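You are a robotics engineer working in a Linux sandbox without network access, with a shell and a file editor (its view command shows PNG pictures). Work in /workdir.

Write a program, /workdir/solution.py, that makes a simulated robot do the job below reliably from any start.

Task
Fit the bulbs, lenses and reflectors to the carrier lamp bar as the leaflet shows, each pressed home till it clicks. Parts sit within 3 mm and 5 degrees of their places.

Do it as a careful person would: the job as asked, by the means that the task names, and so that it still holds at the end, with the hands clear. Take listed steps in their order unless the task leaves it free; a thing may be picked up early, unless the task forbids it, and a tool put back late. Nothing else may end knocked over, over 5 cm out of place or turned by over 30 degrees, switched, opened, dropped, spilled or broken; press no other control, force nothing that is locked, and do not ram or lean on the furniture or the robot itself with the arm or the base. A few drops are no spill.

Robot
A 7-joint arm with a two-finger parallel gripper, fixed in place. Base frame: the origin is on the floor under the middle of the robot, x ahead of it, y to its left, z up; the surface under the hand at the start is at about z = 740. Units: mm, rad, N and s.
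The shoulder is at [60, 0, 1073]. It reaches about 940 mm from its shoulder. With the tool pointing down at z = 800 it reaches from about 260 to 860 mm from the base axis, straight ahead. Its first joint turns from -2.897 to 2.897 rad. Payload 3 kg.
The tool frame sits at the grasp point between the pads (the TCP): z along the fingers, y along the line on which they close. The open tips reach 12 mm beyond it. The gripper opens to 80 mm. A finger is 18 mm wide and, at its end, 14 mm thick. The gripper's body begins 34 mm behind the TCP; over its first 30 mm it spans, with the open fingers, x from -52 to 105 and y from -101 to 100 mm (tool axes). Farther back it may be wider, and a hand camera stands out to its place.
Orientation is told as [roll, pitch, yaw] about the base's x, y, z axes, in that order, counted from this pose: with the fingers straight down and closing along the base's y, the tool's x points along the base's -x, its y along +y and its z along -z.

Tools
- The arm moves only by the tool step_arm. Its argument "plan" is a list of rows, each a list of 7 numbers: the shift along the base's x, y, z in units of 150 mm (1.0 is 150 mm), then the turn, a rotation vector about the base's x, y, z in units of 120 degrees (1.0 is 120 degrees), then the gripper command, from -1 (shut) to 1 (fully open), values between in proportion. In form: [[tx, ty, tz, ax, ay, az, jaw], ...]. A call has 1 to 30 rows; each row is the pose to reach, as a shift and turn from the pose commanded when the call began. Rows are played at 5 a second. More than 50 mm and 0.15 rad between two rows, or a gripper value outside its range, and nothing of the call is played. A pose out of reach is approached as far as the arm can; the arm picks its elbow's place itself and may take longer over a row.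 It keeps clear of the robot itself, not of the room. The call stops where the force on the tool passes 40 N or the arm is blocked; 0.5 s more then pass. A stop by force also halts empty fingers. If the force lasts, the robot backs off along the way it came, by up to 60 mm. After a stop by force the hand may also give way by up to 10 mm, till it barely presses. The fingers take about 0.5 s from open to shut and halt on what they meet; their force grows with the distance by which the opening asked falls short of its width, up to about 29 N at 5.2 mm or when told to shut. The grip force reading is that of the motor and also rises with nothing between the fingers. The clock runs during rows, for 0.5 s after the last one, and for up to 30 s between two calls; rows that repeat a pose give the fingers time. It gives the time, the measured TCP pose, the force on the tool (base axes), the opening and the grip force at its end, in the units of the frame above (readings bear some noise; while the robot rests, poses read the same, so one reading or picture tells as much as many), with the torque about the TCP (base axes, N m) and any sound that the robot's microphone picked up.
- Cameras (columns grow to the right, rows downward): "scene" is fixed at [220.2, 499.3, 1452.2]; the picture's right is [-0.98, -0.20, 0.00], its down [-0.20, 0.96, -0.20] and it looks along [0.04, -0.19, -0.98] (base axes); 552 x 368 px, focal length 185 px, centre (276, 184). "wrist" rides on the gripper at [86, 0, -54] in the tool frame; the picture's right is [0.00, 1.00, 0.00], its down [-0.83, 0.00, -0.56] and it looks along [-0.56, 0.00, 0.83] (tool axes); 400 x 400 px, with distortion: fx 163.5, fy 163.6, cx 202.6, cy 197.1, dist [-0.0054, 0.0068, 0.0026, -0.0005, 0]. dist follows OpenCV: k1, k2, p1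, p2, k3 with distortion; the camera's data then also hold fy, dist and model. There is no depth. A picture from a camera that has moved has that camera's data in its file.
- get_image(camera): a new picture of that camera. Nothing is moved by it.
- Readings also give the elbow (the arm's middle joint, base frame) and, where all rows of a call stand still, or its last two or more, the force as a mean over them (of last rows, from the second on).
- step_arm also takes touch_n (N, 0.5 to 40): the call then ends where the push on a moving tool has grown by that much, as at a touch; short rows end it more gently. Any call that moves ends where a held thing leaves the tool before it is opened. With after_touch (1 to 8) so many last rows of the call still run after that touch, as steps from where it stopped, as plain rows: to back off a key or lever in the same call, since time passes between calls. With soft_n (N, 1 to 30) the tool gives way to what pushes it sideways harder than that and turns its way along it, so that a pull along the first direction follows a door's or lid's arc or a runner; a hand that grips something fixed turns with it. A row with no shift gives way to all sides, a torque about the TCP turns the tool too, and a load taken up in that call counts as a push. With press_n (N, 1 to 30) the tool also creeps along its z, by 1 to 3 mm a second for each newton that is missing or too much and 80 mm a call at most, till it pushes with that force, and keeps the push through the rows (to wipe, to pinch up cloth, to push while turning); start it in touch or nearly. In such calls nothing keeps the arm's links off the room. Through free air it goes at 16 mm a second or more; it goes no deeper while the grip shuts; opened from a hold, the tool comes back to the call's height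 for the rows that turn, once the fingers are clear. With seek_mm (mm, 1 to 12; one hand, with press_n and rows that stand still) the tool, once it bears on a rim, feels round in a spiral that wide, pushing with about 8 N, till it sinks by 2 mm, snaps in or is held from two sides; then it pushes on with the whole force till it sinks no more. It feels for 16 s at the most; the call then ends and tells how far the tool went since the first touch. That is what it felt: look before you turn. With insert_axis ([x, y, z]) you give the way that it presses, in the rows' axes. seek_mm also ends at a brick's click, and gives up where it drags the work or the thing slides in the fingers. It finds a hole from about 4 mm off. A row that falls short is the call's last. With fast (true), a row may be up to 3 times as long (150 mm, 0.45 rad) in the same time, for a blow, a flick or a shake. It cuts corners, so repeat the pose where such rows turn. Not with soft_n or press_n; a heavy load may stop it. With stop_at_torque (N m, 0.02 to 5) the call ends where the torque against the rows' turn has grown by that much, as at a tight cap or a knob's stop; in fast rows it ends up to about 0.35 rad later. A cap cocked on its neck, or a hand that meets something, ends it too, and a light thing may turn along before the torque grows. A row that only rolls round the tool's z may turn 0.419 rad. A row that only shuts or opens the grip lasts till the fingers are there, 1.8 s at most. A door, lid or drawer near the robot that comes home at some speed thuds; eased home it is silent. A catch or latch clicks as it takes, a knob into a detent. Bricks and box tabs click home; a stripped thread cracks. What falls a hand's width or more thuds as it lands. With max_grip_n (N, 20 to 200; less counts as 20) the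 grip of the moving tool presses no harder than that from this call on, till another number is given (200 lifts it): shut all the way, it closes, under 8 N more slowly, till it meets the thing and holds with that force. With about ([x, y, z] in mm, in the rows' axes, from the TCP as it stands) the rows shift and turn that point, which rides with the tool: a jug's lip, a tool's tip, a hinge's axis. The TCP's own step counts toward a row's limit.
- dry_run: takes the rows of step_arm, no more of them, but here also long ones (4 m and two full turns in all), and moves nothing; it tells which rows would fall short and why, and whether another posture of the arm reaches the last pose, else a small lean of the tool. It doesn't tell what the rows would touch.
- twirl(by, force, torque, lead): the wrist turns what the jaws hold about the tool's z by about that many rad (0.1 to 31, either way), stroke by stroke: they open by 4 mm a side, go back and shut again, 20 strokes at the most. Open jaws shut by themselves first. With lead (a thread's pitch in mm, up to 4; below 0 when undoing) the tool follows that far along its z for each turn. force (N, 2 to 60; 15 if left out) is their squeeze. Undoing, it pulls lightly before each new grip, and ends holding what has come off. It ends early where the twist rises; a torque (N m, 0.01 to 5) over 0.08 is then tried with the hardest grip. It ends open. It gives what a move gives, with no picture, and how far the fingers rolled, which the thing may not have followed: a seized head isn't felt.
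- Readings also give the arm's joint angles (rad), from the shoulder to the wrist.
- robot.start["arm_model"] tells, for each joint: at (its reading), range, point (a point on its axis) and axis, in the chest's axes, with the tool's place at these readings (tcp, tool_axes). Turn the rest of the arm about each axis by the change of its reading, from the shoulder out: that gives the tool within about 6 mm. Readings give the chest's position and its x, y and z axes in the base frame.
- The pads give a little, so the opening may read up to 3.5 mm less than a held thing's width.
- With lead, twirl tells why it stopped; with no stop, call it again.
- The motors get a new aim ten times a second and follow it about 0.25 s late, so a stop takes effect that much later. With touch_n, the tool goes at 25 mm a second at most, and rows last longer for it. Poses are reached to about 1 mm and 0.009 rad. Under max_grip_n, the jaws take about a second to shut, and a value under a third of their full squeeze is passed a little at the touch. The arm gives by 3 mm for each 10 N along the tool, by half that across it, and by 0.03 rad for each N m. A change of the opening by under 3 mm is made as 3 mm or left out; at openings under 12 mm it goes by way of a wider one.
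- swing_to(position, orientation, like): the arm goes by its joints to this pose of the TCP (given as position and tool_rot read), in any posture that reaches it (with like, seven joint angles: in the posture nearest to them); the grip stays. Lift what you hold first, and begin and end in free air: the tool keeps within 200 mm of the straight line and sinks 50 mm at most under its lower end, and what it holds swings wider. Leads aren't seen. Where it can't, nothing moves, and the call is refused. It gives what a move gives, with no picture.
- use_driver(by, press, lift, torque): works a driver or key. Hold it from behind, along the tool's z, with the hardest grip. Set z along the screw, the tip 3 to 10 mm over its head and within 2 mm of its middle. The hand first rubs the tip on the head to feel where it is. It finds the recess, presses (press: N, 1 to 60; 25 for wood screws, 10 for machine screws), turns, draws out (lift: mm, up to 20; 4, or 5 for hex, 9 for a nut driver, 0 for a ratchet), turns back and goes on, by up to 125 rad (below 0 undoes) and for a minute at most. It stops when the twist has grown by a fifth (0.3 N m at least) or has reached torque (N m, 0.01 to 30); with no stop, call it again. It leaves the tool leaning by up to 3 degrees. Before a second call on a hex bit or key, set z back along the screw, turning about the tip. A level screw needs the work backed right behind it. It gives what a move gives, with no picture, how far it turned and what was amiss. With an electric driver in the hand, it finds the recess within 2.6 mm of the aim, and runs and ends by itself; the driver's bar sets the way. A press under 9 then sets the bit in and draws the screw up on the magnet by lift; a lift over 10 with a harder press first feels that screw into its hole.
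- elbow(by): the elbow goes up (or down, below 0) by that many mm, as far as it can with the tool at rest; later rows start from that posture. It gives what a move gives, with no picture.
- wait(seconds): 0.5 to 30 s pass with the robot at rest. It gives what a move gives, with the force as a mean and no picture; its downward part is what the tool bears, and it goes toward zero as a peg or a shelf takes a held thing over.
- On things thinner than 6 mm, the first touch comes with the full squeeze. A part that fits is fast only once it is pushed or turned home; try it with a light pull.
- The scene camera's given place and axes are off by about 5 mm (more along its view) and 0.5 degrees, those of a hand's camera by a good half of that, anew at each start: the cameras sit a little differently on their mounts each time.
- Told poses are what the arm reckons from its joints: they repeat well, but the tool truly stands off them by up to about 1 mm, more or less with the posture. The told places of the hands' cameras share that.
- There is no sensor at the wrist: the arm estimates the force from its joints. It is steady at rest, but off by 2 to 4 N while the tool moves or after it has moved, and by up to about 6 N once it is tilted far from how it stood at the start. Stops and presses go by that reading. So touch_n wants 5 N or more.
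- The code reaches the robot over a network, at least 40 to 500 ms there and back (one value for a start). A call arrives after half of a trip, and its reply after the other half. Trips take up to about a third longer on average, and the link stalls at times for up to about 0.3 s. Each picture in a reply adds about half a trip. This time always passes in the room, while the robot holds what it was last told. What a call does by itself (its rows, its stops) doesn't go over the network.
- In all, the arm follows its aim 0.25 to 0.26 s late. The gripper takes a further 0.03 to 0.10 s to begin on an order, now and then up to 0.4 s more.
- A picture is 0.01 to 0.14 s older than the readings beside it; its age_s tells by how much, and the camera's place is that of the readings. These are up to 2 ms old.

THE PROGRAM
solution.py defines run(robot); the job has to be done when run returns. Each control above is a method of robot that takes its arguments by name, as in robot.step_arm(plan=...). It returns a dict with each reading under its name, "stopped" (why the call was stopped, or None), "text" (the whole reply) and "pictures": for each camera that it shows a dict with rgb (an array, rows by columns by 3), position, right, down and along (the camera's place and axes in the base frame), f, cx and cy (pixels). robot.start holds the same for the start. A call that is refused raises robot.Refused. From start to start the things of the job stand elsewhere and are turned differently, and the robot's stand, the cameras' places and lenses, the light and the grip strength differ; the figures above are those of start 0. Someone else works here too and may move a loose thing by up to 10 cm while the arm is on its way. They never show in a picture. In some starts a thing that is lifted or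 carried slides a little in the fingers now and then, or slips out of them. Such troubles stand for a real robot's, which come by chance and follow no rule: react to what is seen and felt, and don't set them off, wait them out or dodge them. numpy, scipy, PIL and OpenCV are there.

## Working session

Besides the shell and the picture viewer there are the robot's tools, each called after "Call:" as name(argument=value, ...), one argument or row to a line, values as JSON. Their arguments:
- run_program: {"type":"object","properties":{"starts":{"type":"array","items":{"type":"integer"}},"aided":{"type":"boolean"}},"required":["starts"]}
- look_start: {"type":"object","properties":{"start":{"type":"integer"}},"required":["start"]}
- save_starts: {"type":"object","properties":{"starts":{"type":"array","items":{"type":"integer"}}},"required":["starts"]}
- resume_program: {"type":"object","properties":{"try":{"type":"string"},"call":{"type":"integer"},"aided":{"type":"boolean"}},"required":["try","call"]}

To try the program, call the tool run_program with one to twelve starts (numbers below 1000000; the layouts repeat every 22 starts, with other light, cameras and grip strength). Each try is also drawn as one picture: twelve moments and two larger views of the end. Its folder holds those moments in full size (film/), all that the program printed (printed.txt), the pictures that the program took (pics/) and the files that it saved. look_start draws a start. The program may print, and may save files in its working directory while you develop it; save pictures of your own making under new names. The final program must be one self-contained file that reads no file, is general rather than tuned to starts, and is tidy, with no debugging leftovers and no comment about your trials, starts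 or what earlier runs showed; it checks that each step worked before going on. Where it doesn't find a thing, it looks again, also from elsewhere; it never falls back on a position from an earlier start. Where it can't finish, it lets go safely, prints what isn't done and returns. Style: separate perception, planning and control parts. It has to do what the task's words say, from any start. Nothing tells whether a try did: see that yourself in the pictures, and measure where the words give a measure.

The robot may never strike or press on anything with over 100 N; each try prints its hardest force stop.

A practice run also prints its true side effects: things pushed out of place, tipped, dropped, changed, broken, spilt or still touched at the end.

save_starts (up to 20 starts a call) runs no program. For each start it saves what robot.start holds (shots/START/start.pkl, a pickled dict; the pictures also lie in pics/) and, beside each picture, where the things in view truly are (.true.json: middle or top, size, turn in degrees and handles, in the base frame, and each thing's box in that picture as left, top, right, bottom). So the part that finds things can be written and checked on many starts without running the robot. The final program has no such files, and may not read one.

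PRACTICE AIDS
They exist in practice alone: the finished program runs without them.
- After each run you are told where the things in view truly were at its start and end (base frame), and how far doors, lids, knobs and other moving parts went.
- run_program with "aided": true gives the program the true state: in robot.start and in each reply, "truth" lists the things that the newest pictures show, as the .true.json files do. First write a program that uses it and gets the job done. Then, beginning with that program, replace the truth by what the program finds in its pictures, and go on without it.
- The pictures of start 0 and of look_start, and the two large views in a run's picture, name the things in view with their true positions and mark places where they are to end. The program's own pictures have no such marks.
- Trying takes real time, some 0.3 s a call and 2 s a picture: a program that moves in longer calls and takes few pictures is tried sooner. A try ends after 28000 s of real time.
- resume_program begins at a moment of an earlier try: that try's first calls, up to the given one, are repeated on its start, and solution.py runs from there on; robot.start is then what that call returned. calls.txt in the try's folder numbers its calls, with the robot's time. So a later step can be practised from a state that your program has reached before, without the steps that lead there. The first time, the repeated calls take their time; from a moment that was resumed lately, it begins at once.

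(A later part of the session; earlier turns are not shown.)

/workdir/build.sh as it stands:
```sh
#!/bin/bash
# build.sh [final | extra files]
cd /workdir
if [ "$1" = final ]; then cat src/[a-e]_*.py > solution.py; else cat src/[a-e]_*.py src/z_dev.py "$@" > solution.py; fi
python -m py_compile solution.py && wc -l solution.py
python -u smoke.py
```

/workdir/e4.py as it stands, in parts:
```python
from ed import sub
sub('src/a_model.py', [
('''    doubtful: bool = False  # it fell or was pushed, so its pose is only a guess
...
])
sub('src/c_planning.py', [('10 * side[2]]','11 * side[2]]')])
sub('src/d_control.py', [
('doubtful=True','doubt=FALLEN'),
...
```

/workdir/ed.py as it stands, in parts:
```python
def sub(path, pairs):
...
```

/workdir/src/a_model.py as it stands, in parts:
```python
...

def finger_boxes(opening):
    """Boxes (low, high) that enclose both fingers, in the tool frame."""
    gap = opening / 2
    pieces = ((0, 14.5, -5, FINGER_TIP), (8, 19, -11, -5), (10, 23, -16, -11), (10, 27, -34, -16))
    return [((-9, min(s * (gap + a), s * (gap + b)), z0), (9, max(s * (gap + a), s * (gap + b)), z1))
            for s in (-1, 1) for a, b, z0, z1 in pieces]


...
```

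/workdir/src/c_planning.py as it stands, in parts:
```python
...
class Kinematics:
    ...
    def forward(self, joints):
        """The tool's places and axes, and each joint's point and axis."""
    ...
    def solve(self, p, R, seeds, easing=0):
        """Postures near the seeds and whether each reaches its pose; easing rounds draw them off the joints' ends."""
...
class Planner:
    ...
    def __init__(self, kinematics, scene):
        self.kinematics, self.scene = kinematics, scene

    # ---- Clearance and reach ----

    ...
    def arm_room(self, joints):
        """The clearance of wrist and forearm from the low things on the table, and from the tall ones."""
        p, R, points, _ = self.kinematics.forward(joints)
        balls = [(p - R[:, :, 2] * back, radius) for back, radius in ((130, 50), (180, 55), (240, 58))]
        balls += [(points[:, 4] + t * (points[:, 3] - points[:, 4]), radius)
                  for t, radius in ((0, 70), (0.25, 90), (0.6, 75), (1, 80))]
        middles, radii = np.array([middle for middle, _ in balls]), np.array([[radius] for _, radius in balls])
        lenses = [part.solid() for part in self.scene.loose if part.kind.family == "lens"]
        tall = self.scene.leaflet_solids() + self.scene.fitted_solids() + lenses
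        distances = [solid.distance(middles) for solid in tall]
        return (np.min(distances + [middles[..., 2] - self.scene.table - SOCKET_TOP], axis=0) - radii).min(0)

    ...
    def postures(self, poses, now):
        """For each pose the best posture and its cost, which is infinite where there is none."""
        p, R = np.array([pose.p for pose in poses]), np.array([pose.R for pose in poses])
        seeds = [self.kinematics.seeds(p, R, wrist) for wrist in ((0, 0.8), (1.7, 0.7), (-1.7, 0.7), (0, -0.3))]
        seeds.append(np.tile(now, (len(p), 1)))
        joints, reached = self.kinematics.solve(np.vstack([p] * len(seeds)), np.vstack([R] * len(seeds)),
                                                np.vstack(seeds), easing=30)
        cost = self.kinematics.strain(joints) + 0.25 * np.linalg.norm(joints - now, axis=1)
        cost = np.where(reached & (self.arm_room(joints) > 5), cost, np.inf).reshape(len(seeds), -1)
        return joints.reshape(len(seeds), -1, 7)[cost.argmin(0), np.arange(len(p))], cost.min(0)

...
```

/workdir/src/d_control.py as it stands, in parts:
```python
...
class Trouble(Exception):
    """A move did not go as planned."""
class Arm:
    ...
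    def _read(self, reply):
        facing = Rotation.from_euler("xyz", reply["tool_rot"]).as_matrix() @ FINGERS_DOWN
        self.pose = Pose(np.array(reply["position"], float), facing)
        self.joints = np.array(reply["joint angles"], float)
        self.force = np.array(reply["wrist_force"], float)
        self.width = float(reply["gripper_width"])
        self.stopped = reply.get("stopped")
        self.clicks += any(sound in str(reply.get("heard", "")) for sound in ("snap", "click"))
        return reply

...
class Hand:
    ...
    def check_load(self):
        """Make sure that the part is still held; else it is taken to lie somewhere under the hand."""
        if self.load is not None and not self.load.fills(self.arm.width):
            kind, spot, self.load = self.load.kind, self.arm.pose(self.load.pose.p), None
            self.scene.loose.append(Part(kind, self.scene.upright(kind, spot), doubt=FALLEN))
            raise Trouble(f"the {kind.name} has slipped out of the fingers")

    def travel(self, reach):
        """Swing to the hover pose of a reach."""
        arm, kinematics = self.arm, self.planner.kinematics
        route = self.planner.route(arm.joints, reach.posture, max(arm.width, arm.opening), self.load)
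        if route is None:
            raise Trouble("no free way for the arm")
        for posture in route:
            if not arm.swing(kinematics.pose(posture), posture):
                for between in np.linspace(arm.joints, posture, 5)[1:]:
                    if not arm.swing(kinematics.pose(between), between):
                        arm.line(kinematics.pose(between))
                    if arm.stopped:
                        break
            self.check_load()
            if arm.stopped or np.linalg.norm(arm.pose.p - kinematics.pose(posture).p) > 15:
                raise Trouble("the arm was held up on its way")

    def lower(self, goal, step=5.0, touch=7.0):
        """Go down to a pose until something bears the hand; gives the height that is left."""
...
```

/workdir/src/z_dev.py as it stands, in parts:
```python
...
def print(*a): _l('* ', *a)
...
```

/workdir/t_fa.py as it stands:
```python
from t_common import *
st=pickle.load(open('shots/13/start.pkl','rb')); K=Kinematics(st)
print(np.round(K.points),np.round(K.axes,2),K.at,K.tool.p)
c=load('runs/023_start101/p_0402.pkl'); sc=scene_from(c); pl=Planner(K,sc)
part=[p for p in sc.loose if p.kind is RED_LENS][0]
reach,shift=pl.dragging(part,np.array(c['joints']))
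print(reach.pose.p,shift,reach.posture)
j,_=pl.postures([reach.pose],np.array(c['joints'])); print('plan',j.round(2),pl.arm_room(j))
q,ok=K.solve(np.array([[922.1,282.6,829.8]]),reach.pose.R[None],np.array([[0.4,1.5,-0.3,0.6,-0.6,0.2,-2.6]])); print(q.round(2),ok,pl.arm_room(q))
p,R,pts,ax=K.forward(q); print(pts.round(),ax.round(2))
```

```bash
cd /workdir && export OMP_NUM_THREADS=1 OPENBLAS_NUM_THREADS=1 && python - <<'EOF'
from ed import sub
sub('src/a_model.py',[
("""

def finger_boxes(opening):""","""
# Balls that enclose the wrist: (distance behind the TCP, radius).
WRIST_BALLS = ((130, 50), (180, 55), (240, 58))
# Balls that enclose the forearm, which bulges to one side: (back from the wrist, out along its bending axis, radius).
FOREARM_BALLS = ((0, 0, 64), (0, 45, 60), (0, 85, 62), (70, 80, 56), (140, 65, 56), (200, 35, 64), (260, 0, 68),
                 (330, 0, 80))


def finger_boxes(opening):""")])
sub('src/c_planning.py',[
("""        p, R, points, _ = self.kinematics.forward(joints)
        balls = [(p - R[:, :, 2] * back, radius) for back, radius in ((130, 50), (180, 55), (240, 58))]
        balls += [(points[:, 4] + t * (points[:, 3] - points[:, 4]), radius)
                  for t, radius in ((0, 70), (0.25, 90), (0.6, 75), (1, 80))]
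""","""        p, R, points, axes = self.kinematics.forward(joints)
        balls = [(p - back * R[:, :, 2], radius) for back, radius in WRIST_BALLS]
        balls += [(points[:, 4] - back * axes[:, 4] + out * axes[:, 5], radius) for back, out, radius in FOREARM_BALLS]
"""),
("""        self.kinematics, self.scene = kinematics, scene
""","""        self.kinematics, self.scene = kinematics, scene
        self.arm_gap = 8.0      # least distance from the arm to a thing
"""),
("self.arm_room(joints) > 5)","self.arm_room(joints) > self.arm_gap)")])
sub('src/d_control.py',[
("""        self.stopped = reply.get("stopped")
""","""        self.stopped = reply.get("stopped")
        self.leant = "leant on" in reply.get("text", "")
"""),
("""            self.check_load()
            if not self.arm.stopped or height""","""            self.check_load()
            if self.arm.leant:
                self.planner.arm_gap += 12
                raise Trouble("the arm has touched something")
            if not self.arm.stopped or height""")])
EOF
cat >> t_fa.py <<'EOF'
for q in ([0.4,1.5,-0.3,0.6,-0.6,0.2,-2.6],[0.4,1.4,-0.3,0.8,-0.6,0.2,-2.6]):
    q=np.array([q]); R=K.forward(q)[1]; 
    for z in (829.8,847.7):
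        s,ok=K.solve(np.array([[922.1,282.6,z]]),R,q); print(z,s.round(2),pl.arm_room(s))
EOF
python t_fa.py | grep -v '^ *\['; grep -n "leant" runs/023_start101/printed.txt | head -2
```

```text
  1.07530e+00  1.14476e+00] [ 255.92664  433.5024  1081.8    ]
  0.01704163]
plan [[ 0.35  1.48 -0.01  0.64 -0.01  0.23  0.02]] [10.66457871]
829.8 [[ 0.4   1.46 -0.29  0.64 -0.61  0.19 -2.61]] [-24.6223579]
847.7 [[ 0.41  1.39 -0.29  0.73 -0.63  0.17 -2.59]] [-6.21154357]
829.8 [[ 0.39  1.48 -0.22  0.56 -0.54  0.37 -2.72]] [-6.0338491]
847.7 [[ 0.4   1.39 -0.22  0.68 -0.56  0.34 -2.7 ]] [12.30724919]
```

```bash
cd /workdir && export OMP_NUM_THREADS=1 OPENBLAS_NUM_THREADS=1 && cat t_sim.py; time python t_sim.py 'range(66)' | cut -c1-150
```

```text
# kinematic harness with perfect perception: t_sim.py seeds...
from t_common import *
from lay import things
from multiprocessing import Pool
import io,contextlib
LEAF=load('/workdir/leaf.pkl')
SLIP=float(sys.argv[2]) if len(sys.argv)>2 else 0
def layout(i,rng):
    T=[]
    for j in (i%22,i%22+22):
        if j<40:
            for t in things(j):
                if not any(t['name']==u['name'] and flat_distance(t['centre'],u['centre'])<5 for u in T): T.append(t)
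    b=[t for t in T if 'carrier' in t['name']][0]; sc=Scene(flat_pose(*b['centre'][:2],740,deg(b['yaw'])))
    fr=sc.bar if sc.bar.R[:,1]@sc.bar.p>0 else Pose(sc.bar.p,sc.bar.R@about_z(np.pi))
    L=[t for t in T if 'leaflet' in t['name']]
    if L:
        P=flat_pose(*L[0]['centre'][:2],740,fr.yaw+wrap(deg(L[0]['yaw'])-fr.yaw,np.pi)); sc.leaflet=P@flat_pose(0,-92,0,0),211.
    else: sc.leaflet=fr@flat_pose(rng.uniform(-100,100),rng.uniform(130,180),0,rng.uniform(-.15,.15)),211.
    sc.blocks=[flat_pose(*t['centre'][:2],747,deg(t['yaw'])) for t in T if 'block' in t['name']]
    for t in T:
        for k in KINDS:
            if k.name in t['name'] and sum(p.kind is k for p in sc.loose)<2: sc.loose.append(Part(k,flat_pose(*t['centre'][:2],740+k.size[2]/2,rng.uniform(0,7) if k.family=='bulb' else deg(t['yaw'])),.9,1))
    if i%22 in LEAF: sc.leaflet=flat_pose(*LEAF[i%22][:2],740,deg(LEAF[i%22][2])),213.
    while min(sc.leaflet_solids()[0].distance(p.pose.p)-p.kind.size[0]/2 for p in sc.loose)<10: sc.leaflet=sc.leaflet[0]@flat_pose(0,10,0,0),211.
    for k in KINDS:
        while sum(p.kind is k for p in sc.loose)<2:
            p=Part(k,fr@flat_pose(rng.uniform(-300,300),rng.uniform(-200,100),k.size[2]/2,rng.uniform(0,7)),.9,1)
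            if fits(sc,fr,p,8): sc.loose.append(p)
    return sc,fr
def fits(sc,fr,p,m):
    h=np.array(p.kind.size)/2; u,v,_=fr.local(p.pose.p)
    return clearance(p.pose(box_skin(-h,h,5)),sc.solids((p,)))>m and v>-225 and abs(u)<540 and flat_distance(p.pose.p,[0,0])<max(860,getattr(p,'r0',0))
def one(seed):
    rng=np.random.default_rng(seed); st=load('shots/0/start.pkl'); out=[]; t0=time.time()
    class R: start=st
    job=Job(R); sc,fr=layout(seed,rng); job.scene=sc; pl=job.planner=Planner(job.kinematics,sc); hand=job.hand=Hand(job.arm,pl); arm=job.arm
    sc.spots=table_spots(sc); vmin=fr.local(sc.spots)[:,1].min()
    def travel(r):
        if pl.route(arm.joints,r.posture,arm.opening,hand.load) is None: out.append('NOROUTE'); pickle.dump((sc,arm.joints,r,arm.opening,hand.load),open('/tmp/nr%d.pkl'%seed,'wb'))
        arm.joints=r.posture; arm.pose=r.hover
    def take(p,g):
        travel(g); arm.opening=g.opening
        if seed>=22 and rng.random()<.2:
            old=p.pose; p.r0=flat_distance(old.p,[0,0])
            for _ in range(50):
                p.pose=Pose(old.p+rng.uniform(40,100)*heading(rng.uniform(0,7)),about_z(rng.uniform(-.5,.5))@old.R)
                if fits(sc,fr,p,2): out.append('~'); raise Trouble('moved')
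            p.pose=old
        if SLIP and p.kind in COVERS and not p.upset and not getattr(job,'slips',0)>1 and rng.random()<SLIP:
            old=p.pose; p.r0=flat_distance(old.p,[0,0]); job.slips=getattr(job,'slips',0)+1
            for _ in range(100):
                lie=about_z(rng.uniform(0,7))@CUBE_TURNS[rng.integers(24)]
                if p.kind is REFLECTOR and abs(lie[2,2])<.5: continue
                xy=old.p+rng.uniform(0,100)*heading(rng.uniform(0,7))
                p.pose=Pose(np.array([*xy[:2],740+p.kind.depth(lie)]),lie)
                if fits(sc,fr,p,2): p.upset=p.kind.turns_needed(lie)>0; p.doubt=60; out.append('S%d'%p.kind.turns_needed(lie)); raise Trouble('moved')
            p.pose=old
        hand.load=g.load; sc.loose.remove(p); arm.opening=arm.width=g.load.width
    def lay(r):
        travel(r); P=r.pose@hand.load.pose; p=Part(hand.load.kind,Pose(P.p+[*rng.normal(0,1,2),0],about_z(rng.normal(0,.03))@P.R),.9,1); p.upset=p.kind.family!='bulb' and p.kind.turns_needed(P.R)>0; sc.loose.append(p); hand.load=None; out.append('m'+p.kind.name[0]+p.kind.family[0]); return p
    def look(r): travel(r); arm.opening=80; return True
    def drag(p,r,s): travel(r); p.pose=p.pose.shifted(s); p.doubt=60; out.append('drag')
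    def inspect(p):
        if p.doubt:
            V=list(pl.views_round(p.pose.p,130+p.kind.size[0],arm.joints)); out.append('v%d'%len(V))
            for r in V: look(r)
            if not job.look_down_on(p.pose.p,150+p.kind.size[0]): out.append('NOTOP')
            p.doubt=0
        if p.upset: return True
        if not job.look_down_on(p.pose.p): out.append('NOVIEW')
        return True
    def check_bar():
        job.station=job.station or pl.view_at(fr.p,fr.yaw+np.pi/2,deg(26),340,arm.joints); look(job.station)
    hand.travel=travel; hand.take=take; hand.lay=lay; hand.look=look; hand.drag=drag; hand.insert=lambda s:out.append('|'); hand.let_go=lambda x:setattr(hand,'load',None); hand.rise=lambda:None; arm.jaws=lambda x:None
    job.inspect=inspect; job.check_bar=check_bar; job.confirm=lambda k,s:check_bar(); job.search=lambda k:None; job.survey=check_bar
    buf=io.StringIO()
    try:
        with contextlib.redirect_stdout(buf): job.work()
    except Trouble as e:
        out.append('FAIL %s'%e); p=job.current; out.append('at %s r%.0f'%(fr.local(p.pose.p).round(),flat_distance(p.pose.p,[0,0]))); pickle.dump((sc,p,arm.joints),open('/tmp/fail%d.pkl'%seed,'wb'))
    msg=sorted({l for l in buf.getvalue().split('\n') if l and 'moved' not in l})
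    return '%d v%.0f st%.1f %s %s %.0fs'%(seed,vmin,job.station.cost,''.join(o if len(o)<2 else ' '+o for o in out),msg or '',time.time()-t0)
if __name__=='__main__':
    for s in Pool(2).imap(one,eval(sys.argv[1])): print(s,flush=True)
0 v-202 st0.0  mab|| msb| mab| mlb| msb| mal||||||  9s
1 v-266 st0.0 | mlb| msb| mab|| msb|||||| mrr|  8s
2 v-292 st0.0  mab| mlb| msb| mab|| msb|||||||  7s
3 v-184 st2.0  mab| mlb| msb|| mlb| msb||| mrr|| drag v3||  12s
4 v-202 st0.0  mab| mlb|| mab|| msb|||||||  7s
5 v-184 st0.0  mab| mlb|| mab| mlb| msb|||||| mrr|  10s
6 v-184 st0.0  mab| mlb| msb|| mlb|||| mrr||| mrr|  8s
7 v-184 st0.0  mab| mlb| msb| mab| mlb| msb|||||||  12s
8 v-184 st0.0  mab| mlb| msb| mab| mlb||||||||  9s
9 v-184 st0.0  mab| mlb| msb| mab| mlb| msb|||||||  10s
10 v-202 st0.0  mab| mlb| msb| mab| mlb| msb|||| drag v2 mal|||  14s
11 v-184 st0.0  mab| mlb| msb| mab|| msb|||||| mrr|  8s
12 v-202 st0.0  mab| mlb| msb| mab| mlb|||||| mrl||  11s
13 v-202 st0.0  mab| mlb| msb| mab| mlb|||||| drag v3 mrl| mrr|  12s
14 v-202 st0.0 | mlb| msb|| mlb|||| mrr| mal|||  8s
15 v-202 st0.0  mab|| msb| mab|| msb|||||||  6s
16 v-202 st0.0  mab| mlb| msb| mab| mlb|||| mrr||||  7s
17 v-194 st0.0  mab| mlb|| mab| mlb| msb|||||| mrr|  9s
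18 v-212 st0.0 | mlb| msb|| mlb| msb|| mrl|||||  8s
19 v-184 st0.0  mab| mlb| msb|| mlb|||| mrr||| mrr|  9s
20 v-202 st0.0  mab| mlb| msb| mab| mlb| msb|||||||  9s
21 v-202 st0.0  mab| mlb| msb| mab| mlb| msb|||||||  10s
22 v-202 st0.0  mab| mlb| msb| mab| mlb| msb~| mal||||||  8s
23 v-266 st0.0 | mlb| msb| mab|| msb||||~|~|~~|  8s
24 v-292 st0.0  mab|||~||||~~|||||  6s
25 v-184 st2.0  mab|~~ mlb~~| msb| mab| mlb|~ msb|||~ mrr|| drag v3||  17s
26 v-202 st0.0  mab| mlb| msb| mab|| msb||~|||||  8s
27 v-184 st0.0  mab| mlb|| mab| mlb~~~ mlb~~~~ mlb| msb||||~~|| mrr|  17s
28 v-184 st0.0 | mlb| msb~ msb|| mlb|~||~~| mrr~||| mrr~~|  9s
29 v-184 st0.0  mab| mlb~ mlb| msb| mab| mlb| msb||~|||||  13s
30 v-184 st0.0  mab| mlb| msb~|~ mab~| mlb~ mlb||||||||  11s
31 v-184 st0.0  mab| mlb~| msb| mab| mlb| msb~~|||||||  11s
32 v-202 st0.0  mab| mlb~~~ mlb| msb| mab| mlb| msb|||| drag v2 mal|~||  17s
33 v-184 st0.0  mab|~ mlb||~ mab|| msb|||||| mrr|  8s
34 v-202 st0.0  mab~~|~~| msb| mab| mlb| msb||~~ mrl||~||~|  15s
35 v-202 st0.0  mab|~ mlb| msb||~~ mlb||~~|~||~| drag v3 mrl| mrr|  13s
36 v-202 st0.0 ~~| mlb| msb~~ msb|| mlb||||~| mal|||  10s
37 v-202 st0.0 ~~ mab| mlb|~ msb~ msb|~ mab|| msb|~ mal||||~|~|  14s
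38 v-202 st0.0  mab| mlb| msb~| mab|~|~~|~||~~||| mrr~|  8s
39 v-194 st0.0 ~ mab| mlb~ mlb|~~| mab| mlb||||~|~|~| mrr~|  11s
40 v-212 st0.0  mab|| msb| mab| mlb| msb|| mrl~~|||||  9s
41 v-184 st0.0  mab| mlb|~~|~ mab| mlb~ mlb| msb|~ mal|~| mrr||| mrr|  11s
42 v-202 st0.0  mab| mlb| msb~ msb| mab| mlb| msb~ msb~ msb||~||~|||  12s
43 v-202 st0.0  mab| mlb| msb| mab~~| mlb|~~~ msb|~||||~||  18s
44 v-202 st0.0  mab| mlb|~ msb| mab| mlb| msb| mal||~ mrr|||~|  10s
45 v-266 st0.0 | mlb| msb~~ msb|~ mab|||||||| mrr|  9s
46 v-292 st0.0  mab||~~ msb| mab~ mab| mlb| msb|||||~||  9s
47 v-184 st2.0 ~ mab| mlb|~ msb|| mlb| msb~~||| mrr|| drag v3||  14s
48 v-202 st0.0  mab|~ mlb| msb| mab|| msb|||||~~||  9s
49 v-184 st0.0 ~~ mab|||~~ mab| mlb|~~ msb||~|||| mrr|  16s
50 v-184 st0.0 | mlb~ mlb| msb|~| mlb| msb|||~ mrr|||~ mrr|  10s
51 v-184 st0.0  mab| mlb| msb~~ msb|| mlb~~ mlb| msb|||||||  14s
52 v-184 st0.0  mab| mlb~~ mlb| msb| mab~|| msb|||||~~~~||  11s
53 v-184 st0.0  mab|~~| msb~|~ mab| mlb~|~ msb||~|~||||  14s
54 v-202 st0.0 | mlb| msb| mab| mlb~~ mlb| msb~ msb~~|||| drag v2 mal||~|  18s
55 v-184 st0.0  mab| mlb| msb||~ mlb| msb||||~~|| mrr~|  8s
56 v-202 st0.0  mab~ mab| mlb| msb~||||~|||| mrl||  12s
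57 v-202 st0.0  mab|| msb|||||||| drag v3 mrl| mrr|  10s
58 v-202 st0.0  mab| mlb| msb~|~| mlb~|||| mrr| mal~|||  10s
59 v-202 st0.0  mab| mlb| msb| mab|| msb|~|~|||||  8s
60 v-202 st0.0  mab| mlb|~ msb~| mab| mlb||||~||~~||  8s
61 v-194 st0.0 | mlb|| mab|~ mlb| msb||~~|||~| mrr|  10s
62 v-212 st0.0  mab||~ msb| mab| mlb~| msb|| mrl|||||  9s
63 v-184 st0.0  mab| mlb||| mlb~ mlb|||~~|~ mrr|~|| mrr~|  9s
64 v-202 st0.0  mab|~ mlb| msb|| mlb| msb|||||||  9s
65 v-202 st0.0 ~ mab| mlb~~ mlb| msb| mab| mlb| msb|||||||  14s
real	5m54.029s
user	11m36.027s
sys	0m0.439s
```

```bash
cd /workdir && ./build.sh
```

```text
2182 solution.py
smoke ok: swing_to
```

Call:
run_program(
  starts=[101,120,121,122,123,124,125,126,127,128,129,130],
)

```text
start 101: the program ran to its end; ended at 1070 s after 548 calls; force stops 0; side effects: none; picture: runs/024_start101/film.png
truly, at the start (base frame, mm): carrier lamp bar middle [448.0, 448.0, 759.0], turned -45.0 degrees; small bulb middle [304.0, 487.0, 747.0], turned -143.0 degrees; large bulb middle [387.0, 215.0, 749.0], turned -40.0 degrees; amber bulb middle [250.0, 359.0, 749.0], turned -82.0 degrees; large bulb middle [549.0, 208.0, 749.0], turned -85.0 degrees; amber bulb middle [347.0, 248.0, 749.0], turned 113.0 degrees; round reflector middle [161.0, 523.0, 746.0], turned 140.0 degrees; red lens middle [149.0, 764.0, 765.0], turned 173.0 degrees; amber lens middle [366.0, 772.0, 765.0], turned 71.0 degrees; round reflector middle [659.0, 368.0, 746.0], turned -123.0 degrees; red lens middle [903.0, 297.0, 765.0], turned -70.0 degrees; amber lens middle [802.0, 233.0, 765.0], turned 146.0 degrees; bulb block middle [285.0, 426.0, 747.0], turned -45.0 degrees
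truly, at the end (base frame, mm): carrier lamp bar middle [446.0, 446.0, 759.0], turned -46.0 degrees; round reflector middle [379.0, 514.0, 770.0], turned -161.0 degrees; red lens middle [324.0, 570.0, 789.0], turned 134.0 degrees; amber lens middle [268.0, 628.0, 789.0], turned 134.0 degrees; round reflector middle [513.0, 377.0, 770.0], turned 27.0 degrees; red lens middle [568.0, 322.0, 789.0], turned -46.0 degrees; amber lens middle [625.0, 264.0, 789.0], turned 134.0 degrees; leaflet middle [654.0, 627.0, 873.0], turned -55.0 degrees; bulb block middle [426.0, 285.0, 747.0], turned -45.0 degrees; bulb block middle [285.0, 426.0, 747.0], turned -45.0 degrees
12 fitted; calls 548 sim 1069 cpu 36

start 120: the program ran to its end; ended at 990 s after 610 calls; force stops 1, the hardest at 40 N; side effects: none; picture: runs/024_start120/film.png
truly, at the start (base frame, mm): carrier lamp bar middle [683.0, -100.0, 759.0], turned -90.0 degrees; small bulb middle [766.0, 192.0, 747.0], turned -115.0 degrees; large bulb middle [491.0, -108.0, 749.0], turned 117.0 degrees; amber bulb middle [605.0, -5.0, 749.0], turned 91.0 degrees; large bulb middle [770.0, 22.0, 749.0], turned -168.0 degrees; amber bulb middle [801.0, -300.0, 749.0], turned -91.0 degrees; round reflector middle [485.0, 30.0, 746.0], turned -148.0 degrees; red lens middle [529.0, 224.0, 765.0], turned -87.0 degrees; amber lens middle [701.0, 303.0, 765.0], turned 53.0 degrees; round reflector middle [644.0, -457.0, 746.0], turned -95.0 degrees; red lens middle [475.0, -201.0, 765.0], turned -76.0 degrees; amber lens middle [888.0, -307.0, 765.0], turned -19.0 degrees; bulb block middle [553.0, -200.0, 747.0], turned -90.0 degrees; bulb block middle [553.0, 0.0, 747.0], turned -90.0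 degrees
truly, at the end (base frame, mm): carrier lamp bar middle [683.0, -100.0, 759.0], turned -90.0 degrees; round reflector middle [683.0, -4.0, 770.0], turned -58.0 degrees; red lens middle [683.0, 74.0, 789.0], turned -90.0 degrees; amber lens middle [683.0, 155.0, 789.0], turned 91.0 degrees; round reflector middle [683.0, -196.0, 770.0], turned -35.0 degrees; red lens middle [683.0, -274.0, 789.0], turned -90.0 degrees; amber lens middle [683.0, -355.0, 789.0], turned -90.0 degrees; leaflet middle [904.0, -11.0, 873.0], turned -90.0 degrees; bulb block middle [553.0, 0.0, 747.0], turned -90.0 degrees; bulb block middle [553.0, -200.0, 747.0], turned -90.0 degrees
12 fitted; calls 610 sim 990 cpu 36

start 121: the program ran to its end; ended at 773 s after 483 calls; force stops 0; side effects: none; picture: runs/024_start121/film.png
truly, at the start (base frame, mm): carrier lamp bar middle [595.0, 274.0, 759.0], turned -48.0 degrees; small bulb middle [247.0, 573.0, 747.0], turned -77.0 degrees; large bulb middle [567.0, 47.0, 749.0], turned -146.0 degrees; amber bulb middle [688.0, 335.0, 749.0], turned 31.0 degrees; small bulb middle [618.0, 429.0, 747.0], turned 169.0 degrees; large bulb middle [410.0, 193.0, 749.0], turned -41.0 degrees; amber bulb middle [473.0, 135.0, 749.0], turned 115.0 degrees; round reflector middle [397.0, 647.0, 746.0], turned 154.0 degrees; red lens middle [272.0, 402.0, 765.0], turned -142.0 degrees; amber lens middle [371.0, 530.0, 765.0], turned 130.0 degrees; round reflector middle [929.0, 71.0, 746.0], turned 105.0 degrees; red lens middle [812.0, -69.0, 765.0], turned -4.0 degrees; amber lens middle [809.0, 224.0, 765.0], turned 143.0 degrees; bulb block middle [426.0, 285.0, 747.0], turned -45.0 degrees; bulb block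 middle [568.0, 144.0, 747.0], turned -45.0 degrees
truly, at the end (base frame, mm): carrier lamp bar middle [595.0, 275.0, 759.0], turned -48.0 degrees; round reflector middle [531.0, 346.0, 770.0], turned 149.0 degrees; red lens middle [479.0, 404.0, 789.0], turned 132.0 degrees; amber lens middle [424.0, 464.0, 789.0], turned 132.0 degrees; round reflector middle [660.0, 204.0, 770.0], turned 73.0 degrees; red lens middle [712.0, 146.0, 789.0], turned -48.0 degrees; amber lens middle [767.0, 86.0, 789.0], turned 132.0 degrees; bulb block middle [568.0, 144.0, 747.0], turned -45.0 degrees; leaflet middle [815.0, 472.0, 873.0], turned -53.0 degrees; bulb block middle [426.0, 285.0, 747.0], turned -45.0 degrees
12 fitted; calls 483 sim 773 cpu 25

start 122: the program ran to its end; ended at 977 s after 555 calls; force stops 0; side effects: none; picture: runs/024_start122/film.png
truly, at the start (base frame, mm): carrier lamp bar middle [554.0, 412.0, 759.0], turned -45.0 degrees; small bulb middle [434.0, 666.0, 747.0], turned -116.0 degrees; large bulb middle [616.0, 69.0, 749.0], turned -57.0 degrees; amber bulb middle [534.0, 588.0, 749.0], turned -165.0 degrees; small bulb middle [463.0, 209.0, 747.0], turned -27.0 degrees; large bulb middle [790.0, 451.0, 749.0], turned 75.0 degrees; amber bulb middle [407.0, 279.0, 749.0], turned 23.0 degrees; round reflector middle [200.0, 455.0, 746.0], turned 63.0 degrees; red lens middle [258.0, 550.0, 765.0], turned 30.0 degrees; amber lens middle [247.0, 715.0, 765.0], turned -113.0 degrees; round reflector middle [718.0, 65.0, 746.0], turned -36.0 degrees; red lens middle [902.0, 176.0, 765.0], turned 29.0 degrees; amber lens middle [663.0, 157.0, 765.0], turned -37.0 degrees; bulb block middle [532.0, 250.0,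 747.0], turned -45.0 degrees; bulb block middle [391.0, 391.0, 747.0], turned -45.0 degrees
truly, at the end (base frame, mm): carrier lamp bar middle [554.0, 412.0, 759.0], turned -45.0 degrees; round reflector middle [486.0, 480.0, 770.0], turned 121.0 degrees; red lens middle [431.0, 536.0, 789.0], turned -45.0 degrees; amber lens middle [374.0, 593.0, 789.0], turned -45.0 degrees; round reflector middle [622.0, 344.0, 770.0], turned -82.0 degrees; red lens middle [677.0, 289.0, 789.0], turned 135.0 degrees; amber lens middle [734.0, 232.0, 789.0], turned -45.0 degrees; leaflet middle [652.0, 668.0, 873.0], turned -44.0 degrees; bulb block middle [532.0, 250.0, 747.0], turned -45.0 degrees; bulb block middle [391.0, 391.0, 747.0], turned -45.0 degrees
12 fitted; calls 555 sim 976 cpu 33

start 123: the program ran to its end; ended at 1964 s after 1199 calls; force stops 0; side effects: none; picture: runs/024_start123/film.png
truly, at the start (base frame, mm): carrier lamp bar middle [447.0, 448.0, 759.0], turned -45.0 degrees; small bulb middle [304.0, 487.0, 747.0], turned -143.0 degrees; large bulb middle [387.0, 215.0, 749.0], turned -40.0 degrees; amber bulb middle [250.0, 360.0, 749.0], turned -82.0 degrees; small bulb middle [534.0, 74.0, 747.0], turned -54.0 degrees; large bulb middle [549.0, 208.0, 749.0], turned -85.0 degrees; amber bulb middle [347.0, 248.0, 749.0], turned 113.0 degrees; round reflector middle [161.0, 523.0, 746.0], turned 140.0 degrees; red lens middle [148.0, 764.0, 765.0], turned 173.0 degrees; amber lens middle [365.0, 773.0, 765.0], turned 71.0 degrees; round reflector middle [659.0, 368.0, 746.0], turned -123.0 degrees; red lens middle [903.0, 297.0, 765.0], turned -70.0 degrees; amber lens middle [802.0, 233.0, 765.0], turned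 146.0 degrees; bulb block middle [285.0, 426.0, 747.0], turned -45.0 degrees; bulb block middle [426.0, 285.0, 747.0], turned -45.0 degrees
truly, at the end (base frame, mm): carrier lamp bar middle [448.0, 448.0, 759.0], turned -45.0 degrees; small bulb middle [555.0, 340.0, 785.0], turned 55.0 degrees; large bulb middle [586.0, 309.0, 789.0], turned 19.0 degrees; round reflector middle [380.0, 516.0, 770.0], turned -160.0 degrees; red lens middle [325.0, 571.0, 789.0], turned 135.0 degrees; amber lens middle [267.0, 628.0, 789.0], turned 135.0 degrees; round reflector middle [659.0, 368.0, 746.0], turned -123.0 degrees; red lens middle [917.0, 312.0, 765.0], turned -70.0 degrees; amber lens middle [628.0, 268.0, 789.0], turned 135.0 degrees; leaflet middle [653.0, 627.0, 873.0], turned -55.0 degrees
10 fitted; calls 1199 sim 1964 cpu 194

start 124: the program ran to its end; ended at 970 s after 561 calls; force stops 0; side effects: none; picture: runs/024_start124/film.png
truly, at the start (base frame, mm): carrier lamp bar middle [518.0, 448.0, 759.0], turned -45.0 degrees; small bulb middle [246.0, 552.0, 747.0], turned 23.0 degrees; large bulb middle [417.0, 445.0, 749.0], turned -105.0 degrees; amber bulb middle [557.0, 292.0, 749.0], turned -68.0 degrees; small bulb middle [521.0, 170.0, 747.0], turned 24.0 degrees; large bulb middle [556.0, 562.0, 749.0], turned 136.0 degrees; amber bulb middle [612.0, 112.0, 749.0], turned -169.0 degrees; round reflector middle [387.0, 743.0, 746.0], turned -43.0 degrees; red lens middle [249.0, 426.0, 765.0], turned -35.0 degrees; amber lens middle [242.0, 670.0, 765.0], turned 17.0 degrees; round reflector middle [652.0, 181.0, 746.0], turned 57.0 degrees; red lens middle [832.0, 142.0, 765.0], turned -55.0 degrees;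 amber lens middle [839.0, 387.0, 765.0], turned -167.0 degrees; bulb block middle [356.0, 427.0, 747.0], turned -45.0 degrees; bulb block middle [497.0, 285.0, 747.0], turned -45.0 degrees
truly, at the end (base frame, mm): carrier lamp bar middle [518.0, 448.0, 759.0], turned -45.0 degrees; round reflector middle [450.0, 516.0, 770.0], turned 11.0 degrees; red lens middle [395.0, 571.0, 789.0], turned -45.0 degrees; amber lens middle [338.0, 628.0, 789.0], turned -45.0 degrees; round reflector middle [586.0, 380.0, 770.0], turned 148.0 degrees; red lens middle [641.0, 325.0, 789.0], turned -45.0 degrees; amber lens middle [698.0, 267.0, 789.0], turned -45.0 degrees; leaflet middle [693.0, 658.0, 873.0], turned -49.0 degrees; bulb block middle [356.0, 427.0, 747.0], turned -45.0 degrees; bulb block middle [497.0, 285.0, 747.0], turned -45.0 degrees
12 fitted; calls 561 sim 969 cpu 34

start 125: the program ran to its end; ended at 2593 s after 1316 calls; force stops 0; side effects: none; picture: runs/024_start125/film.png
truly, at the start (base frame, mm): carrier lamp bar middle [447.0, 448.0, 759.0], turned -45.0 degrees; small bulb middle [361.0, 353.0, 747.0], turned 23.0 degrees; large bulb middle [242.0, 381.0, 749.0], turned -118.0 degrees; amber bulb middle [169.0, 488.0, 749.0], turned -170.0 degrees; small bulb middle [706.0, 248.0, 747.0], turned 141.0 degrees; large bulb middle [514.0, 87.0, 749.0], turned -88.0 degrees; amber bulb middle [516.0, 258.0, 749.0], turned 12.0 degrees; round reflector middle [31.0, 682.0, 746.0], turned 61.0 degrees; red lens middle [119.0, 564.0, 765.0], turned -9.0 degrees; amber lens middle [235.0, 760.0, 765.0], turned -161.0 degrees; round reflector middle [561.0, 151.0, 746.0], turned 120.0 degrees; red lens middle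 [362.0, 229.0, 765.0], turned -42.0 degrees; amber lens middle [806.0, 154.0, 765.0], turned 121.0 degrees; bulb block middle [285.0, 426.0, 747.0], turned -45.0 degrees; bulb block middle [426.0, 285.0, 747.0], turned -45.0 degrees
truly, at the end (base frame, mm): carrier lamp bar middle [448.0, 448.0, 759.0], turned -45.0 degrees; small bulb middle [555.0, 341.0, 785.0], turned -148.0 degrees; large bulb middle [586.0, 309.0, 789.0], turned 53.0 degrees; round reflector middle [380.0, 516.0, 770.0], turned -45.0 degrees; red lens middle [325.0, 571.0, 789.0], turned -45.0 degrees; amber lens middle [268.0, 629.0, 789.0], turned -45.0 degrees; round reflector middle [561.0, 151.0, 746.0], turned 120.0 degrees; amber lens middle [628.0, 268.0, 789.0], turned 135.0 degrees; bulb block middle [426.0, 285.0, 747.0], turned -45.0 degrees; leaflet middle [622.0, 609.0, 873.0], turned -34.0 degrees; bulb block middle [285.0, 426.0, 747.0], turned -45.0 degrees
10 fitted; calls 1316 sim 2592 cpu 110

start 126: the program ran to its end; ended at 922 s after 560 calls; force stops 0; side effects: none; picture: runs/024_start126/film.png
truly, at the start (base frame, mm): carrier lamp bar middle [524.0, 395.0, 759.0], turned -45.0 degrees; small bulb middle [538.0, 92.0, 747.0], turned 79.0 degrees; large bulb middle [365.0, 426.0, 749.0], turned -33.0 degrees; amber bulb middle [279.0, 694.0, 749.0], turned 141.0 degrees; small bulb middle [545.0, 483.0, 747.0], turned 144.0 degrees; large bulb middle [328.0, 305.0, 749.0], turned -131.0 degrees; amber bulb middle [478.0, 326.0, 749.0], turned 106.0 degrees; round reflector middle [335.0, 788.0, 746.0], turned 151.0 degrees; red lens middle [266.0, 486.0, 765.0], turned 14.0 degrees; amber lens middle [217.0, 590.0, 765.0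], turned -123.0 degrees; round reflector middle [645.0, -19.0, 746.0], turned -97.0 degrees; red lens middle [764.0, 51.0, 765.0], turned -58.0 degrees; amber lens middle [856.0, 147.0, 765.0], turned -174.0 degrees; bulb block middle [497.0, 214.0, 747.0], turned -45.0 degrees; bulb block middle [356.0, 356.0, 747.0], turned -45.0 degrees
truly, at the end (base frame, mm): carrier lamp bar middle [524.0, 395.0, 759.0], turned -45.0 degrees; round reflector middle [456.0, 463.0, 770.0], turned -103.0 degrees; red lens middle [401.0, 519.0, 789.0], turned -45.0 degrees; amber lens middle [344.0, 576.0, 789.0], turned -45.0 degrees; round reflector middle [592.0, 327.0, 770.0], turned 38.0 degrees; red lens middle [646.0, 272.0, 789.0], turned -45.0 degrees; amber lens middle [704.0, 214.0, 789.0], turned 135.0 degrees; leaflet middle [763.0, 503.0, 873.0], turned -57.0 degrees; bulb block middle [356.0, 356.0, 747.0], turned -45.0 degrees; bulb block middle [497.0, 214.0, 747.0], turned -45.0 degrees
12 fitted; calls 560 sim 922 cpu 32

start 127: the program ran to its end; ended at 866 s after 527 calls; force stops 0; side effects: none; picture: runs/024_start127/film.png
truly, at the start (base frame, mm): carrier lamp bar middle [500.0, 391.0, 759.0], turned 136.0 degrees; large bulb middle [447.0, 308.0, 749.0], turned -137.0 degrees; amber bulb middle [189.0, 501.0, 749.0], turned 173.0 degrees; small bulb middle [432.0, 183.0, 747.0], turned 68.0 degrees; large bulb middle [284.0, 309.0, 749.0], turned -90.0 degrees; amber bulb middle [371.0, 241.0, 749.0], turned 37.0 degrees; round reflector middle [447.0, 769.0, 746.0], turned -85.0 degrees; red lens middle [178.0, 605.0, 765.0], turned 131.0 degrees; amber lens middle [246.0, 365.0, 765.0], turned 45.0 degrees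; round reflector middle [605.0, 93.0, 746.0], turned 56.0 degrees; red lens middle [656.0, 5.0, 765.0], turned -97.0 degrees; amber lens middle [784.0, 127.0, 765.0], turned -12.0 degrees; bulb block middle [356.0, 356.0, 747.0], turned -45.0 degrees
truly, at the end (base frame, mm): carrier lamp bar middle [500.0, 391.0, 759.0], turned 136.0 degrees; round reflector middle [431.0, 457.0, 770.0], turned 159.0 degrees; red lens middle [374.0, 511.0, 789.0], turned 137.0 degrees; amber lens middle [316.0, 567.0, 789.0], turned 136.0 degrees; round reflector middle [570.0, 324.0, 770.0], turned 162.0 degrees; red lens middle [626.0, 271.0, 789.0], turned -44.0 degrees; amber lens middle [685.0, 215.0, 789.0], turned -44.0 degrees; bulb block middle [356.0, 356.0, 747.0], turned -45.0 degrees; leaflet middle [786.0, 462.0, 873.0], turned -56.0 degrees; bulb block middle [497.0, 214.0, 747.0], turned -45.0 degrees
12 fitted; calls 527 sim 865 cpu 29

start 128: the program ran to its end; ended at 2238 s after 1364 calls; force stops 0; side effects: none; picture: runs/024_start128/film.png
truly, at the start (base frame, mm): carrier lamp bar middle [543.0, 376.0, 759.0], turned 132.0 degrees; small bulb middle [359.0, 236.0, 747.0], turned 52.0 degrees; large bulb middle [588.0, 174.0, 749.0], turned 168.0 degrees; amber bulb middle [440.0, 183.0, 749.0], turned -97.0 degrees; amber bulb middle [499.0, 100.0, 749.0], turned 38.0 degrees; round reflector middle [278.0, 597.0, 746.0], turned 44.0 degrees; red lens middle [194.0, 485.0, 765.0], turned -144.0 degrees; amber lens middle [214.0, 670.0, 765.0], turned 132.0 degrees; round reflector middle [826.0, 12.0, 746.0], turned 48.0 degrees; red lens middle [900.0, 117.0, 765.0], turned 53.0 degrees; amber lens middle [664.0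, 51.0, 765.0], turned -60.0 degrees; bulb block middle [356.0, 356.0, 747.0], turned -45.0 degrees
truly, at the end (base frame, mm): carrier lamp bar middle [544.0, 376.0, 759.0], turned 132.0 degrees; red lens middle [661.0, 247.0, 789.0], turned 132.0 degrees; round reflector middle [608.0, 305.0, 770.0], turned 106.0 degrees; red lens middle [975.0, 107.0, 765.0], turned 51.0 degrees; amber lens middle [715.0, 187.0, 789.0], turned -48.0 degrees
10 fitted; calls 1364 sim 2238 cpu 224

start 129: the program ran to its end; ended at 1039 s after 592 calls; force stops 0; side effects: none; picture: runs/024_start129/film.png
truly, at the start (base frame, mm): carrier lamp bar middle [518.0, 432.0, 759.0], turned -46.0 degrees; small bulb middle [277.0, 689.0, 747.0], turned -56.0 degrees; large bulb middle [196.0, 487.0, 750.0], turned 10.0 degrees; amber bulb middle [214.0, 673.0, 749.0], turned 105.0 degrees; small bulb middle [443.0, 256.0, 747.0], turned -169.0 degrees; large bulb middle [426.0, 349.0, 749.0], turned 119.0 degrees; amber bulb middle [265.0, 417.0, 749.0], turned 45.0 degrees; round reflector middle [273.0, 835.0, 746.0], turned -156.0 degrees; red lens middle [124.0, 584.0, 765.0], turned -97.0 degrees; amber lens middle [133.0, 716.0, 765.0], turned -140.0 degrees; round reflector middle [826.0, 257.0, 746.0], turned -20.0 degrees; red lens middle [734.0, 119.0, 765.0], turned 108.0 degrees; amber lens middle [620.0, 178.0, 765.0], turned 73.0 degrees; bulb block middle [356.0, 426.0, 747.0], turned -45.0 degrees; bulb block middle [497.0, 285.0, 747.0], turned -45.0 degrees
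truly, at the end (base frame, mm): carrier lamp bar middle [519.0, 432.0, 759.0], turned -46.0 degrees; round reflector middle [452.0, 501.0, 770.0], turned 121.0 degrees; red lens middle [398.0, 557.0, 789.0], turned -46.0 degrees; amber lens middle [341.0, 615.0, 789.0], turned -46.0 degrees; round reflector middle [585.0, 363.0, 770.0], turned 154.0 degrees; red lens middle [640.0, 307.0, 789.0], turned 134.0 degrees; amber lens middle [696.0, 248.0, 789.0], turned 134.0 degrees; leaflet middle [706.0, 623.0, 873.0], turned -53.0 degrees; bulb block middle [497.0, 285.0, 747.0], turned -45.0 degrees; bulb block middle [356.0, 426.0, 747.0], turned -45.0 degrees
12 fitted; calls 592 sim 1039 cpu 33

start 130: the program ran to its end; ended at 861 s after 538 calls; force stops 0; side effects: none; picture: runs/024_start130/film.png
truly, at the start (base frame, mm): carrier lamp bar middle [375.0, 474.0, 759.0], turned -45.0 degrees; small bulb middle [435.0, 542.0, 747.0], turned 34.0 degrees; large bulb middle [378.0, 351.0, 749.0], turned -110.0 degrees; amber bulb middle [311.0, 227.0, 750.0], turned 16.0 degrees; small bulb middle [97.0, 435.0, 747.0], turned 12.0 degrees; large bulb middle [420.0, 126.0, 749.0], turned -86.0 degrees; amber bulb middle [725.0, 322.0, 749.0], turned 95.0 degrees; round reflector middle [29.0, 776.0, 746.0], turned -94.0 degrees; red lens middle [80.0, 555.0, 765.0], turned -109.0 degrees; amber lens middle [-13.0, 633.0, 765.0], turned -90.0 degrees; round reflector middle [512.0, 164.0, 746.0], turned -34.0 degrees; red lens middle [497.0, 69.0, 765.0], turned -42.0 degrees; amber lens middle [643.0, 89.0, 765.0], turned -124.0 degrees; bulb block middle [356.0, 285.0, 747.0], turned -45.0 degrees
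truly, at the end (base frame, mm): carrier lamp bar middle [375.0, 473.0, 759.0], turned -46.0 degrees; round reflector middle [307.0, 542.0, 770.0], turned -170.0 degrees; red lens middle [253.0, 597.0, 789.0], turned -46.0 degrees; amber lens middle [196.0, 655.0, 789.0], turned -46.0 degrees; round reflector middle [442.0, 404.0, 770.0], turned 87.0 degrees; red lens middle [496.0, 349.0, 789.0], turned -45.0 degrees; amber lens middle [553.0, 291.0, 789.0], turned -46.0 degrees; leaflet middle [535.0, 667.0, 873.0], turned -50.0 degrees; bulb block middle [214.0, 426.0, 747.0], turned -45.0 degrees; bulb block middle [356.0, 285.0, 747.0], turned -45.0 degrees
12 fitted; calls 538 sim 861 cpu 33
```

```bash
cd /workdir; python summ.py runs/024_start* | cut -c1-200 | grep -v '^ *$' | awk '!/^ *[0-9]+:/ || c[substr($0,index($0,":"))]++<3'
```

```text
024_start101 (touch 1.1 tip 1.1)p|mp|mp|p|p|p|p|p|p|p|CD(touch -0.1 tip 33.6)
    628:red lens [371 179 25] tilt 0 None CD(touch 1.0 tip 30.0)
    679:red lens [343 113 25] tilt 0 None p|msp|
024_start120 (touch 0.9 tip 0.9)mp|mp|mp|mp|mp|mR518p|p|p|p|CD(touch -0.8 tip 34.4)
    732:amber lens [182 141 25] tilt 0 None mp|p|p|
024_start121 (touch 0.8 tip 0.7)(x50)mp|p|p|p|p|mssp|p|p|p|p|p|mp|
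024_start122 (touch 1.8 tip 1.8)(x54)mp|mp|mp|mp|mp|sp|sp|p|p|p|mp|p|
024_start123 (touch 1.8 tip 1.5)(x54)(x62)p|mp|mp|p|
    345: right large bulb: the large bulb is not between the fingers
   (x354)mp|p|p|p|p|p|CD(touch -0.3 tip 28.9)
    702:red lens None None (x706)C
    719: right red lens: the hand has no room at the red lens
   C
    740: right red lens: the hand has no room at the red lens
   C
    807: right red lens: the hand has no room at the red lens
   C
   C
   C
   C
   C
   C
   C
   C
   C
   C
   C
   C
    1653: Stopped: the right red lens could not be fitted.
    1655: Not done: right red lens, right reflector
024_start124 (touch 0.8 tip 0.8)
    64: left amber bulb: the amber bulb is not where it was
   mp|mp|mp|p|mp|R476p|p|p|mp|mp|p|p|
024_start125 (touch 1.0 tip 1.1)(x51)(x60)(x68)
    98: left amber bulb: the amber bulb is not between the fingers
   (x107)R134R138p|p|mp|mp|p|mp|sp|p|
    619: left reflector: the reflector has slipped out of the fingers
    644:reflector [-339 -58 6] tilt 0 None p|p|STOP761
    763: right red lens: the red lens has slipped out of the fingers
   THUD765
    788:red lens None None (x792)
    845: right red lens: no loose red lens is in sight
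    915: right red lens: no loose red lens is in sight
    967: right red lens: no loose red lens is in sight
    1673: Stopped: the right red lens could not be fitted.
    1675: Not done: right red lens, right reflector
024_start126 (touch 1.7 tip 1.5)mp|mp|msp|mp|p|R438p|p|p|
    579: left reflector: the hand met something on its way down
    601:reflector None None (x605)mp|p|p|p|
024_start127 (touch 1.0 tip 0.6)mp|mp|p|p|mp|mp|(x472)p|p|p|p|p|mp|
024_start128 (touch 1.2 tip 0.5)mp|p|mR235p|p|mR368p|mp|p|
    544: left red lens: the hand met something on its way down
    565:red lens [-494 -142 25] tilt 0 None C
    587: left red lens: the hand has no room at the red lens
   p|p|p|C
   C
   C
   C
   C
   C
   C
   C
   C
   C
   C
   C
   C
   C
   C
   C
    1845: Stopped: the right red lens could not be fitted.
    1847: Not done: right red lens, right reflector
024_start129 (touch 0.8 tip 1.0)mp|mp|mp|mp|mp|mp|p|p|mp|p|p|mp|
024_start130 (touch 0.6 tip 0.9)(x50)mp|mp|mp|mp|mp|mp|p|p|p|p|p|p|
```

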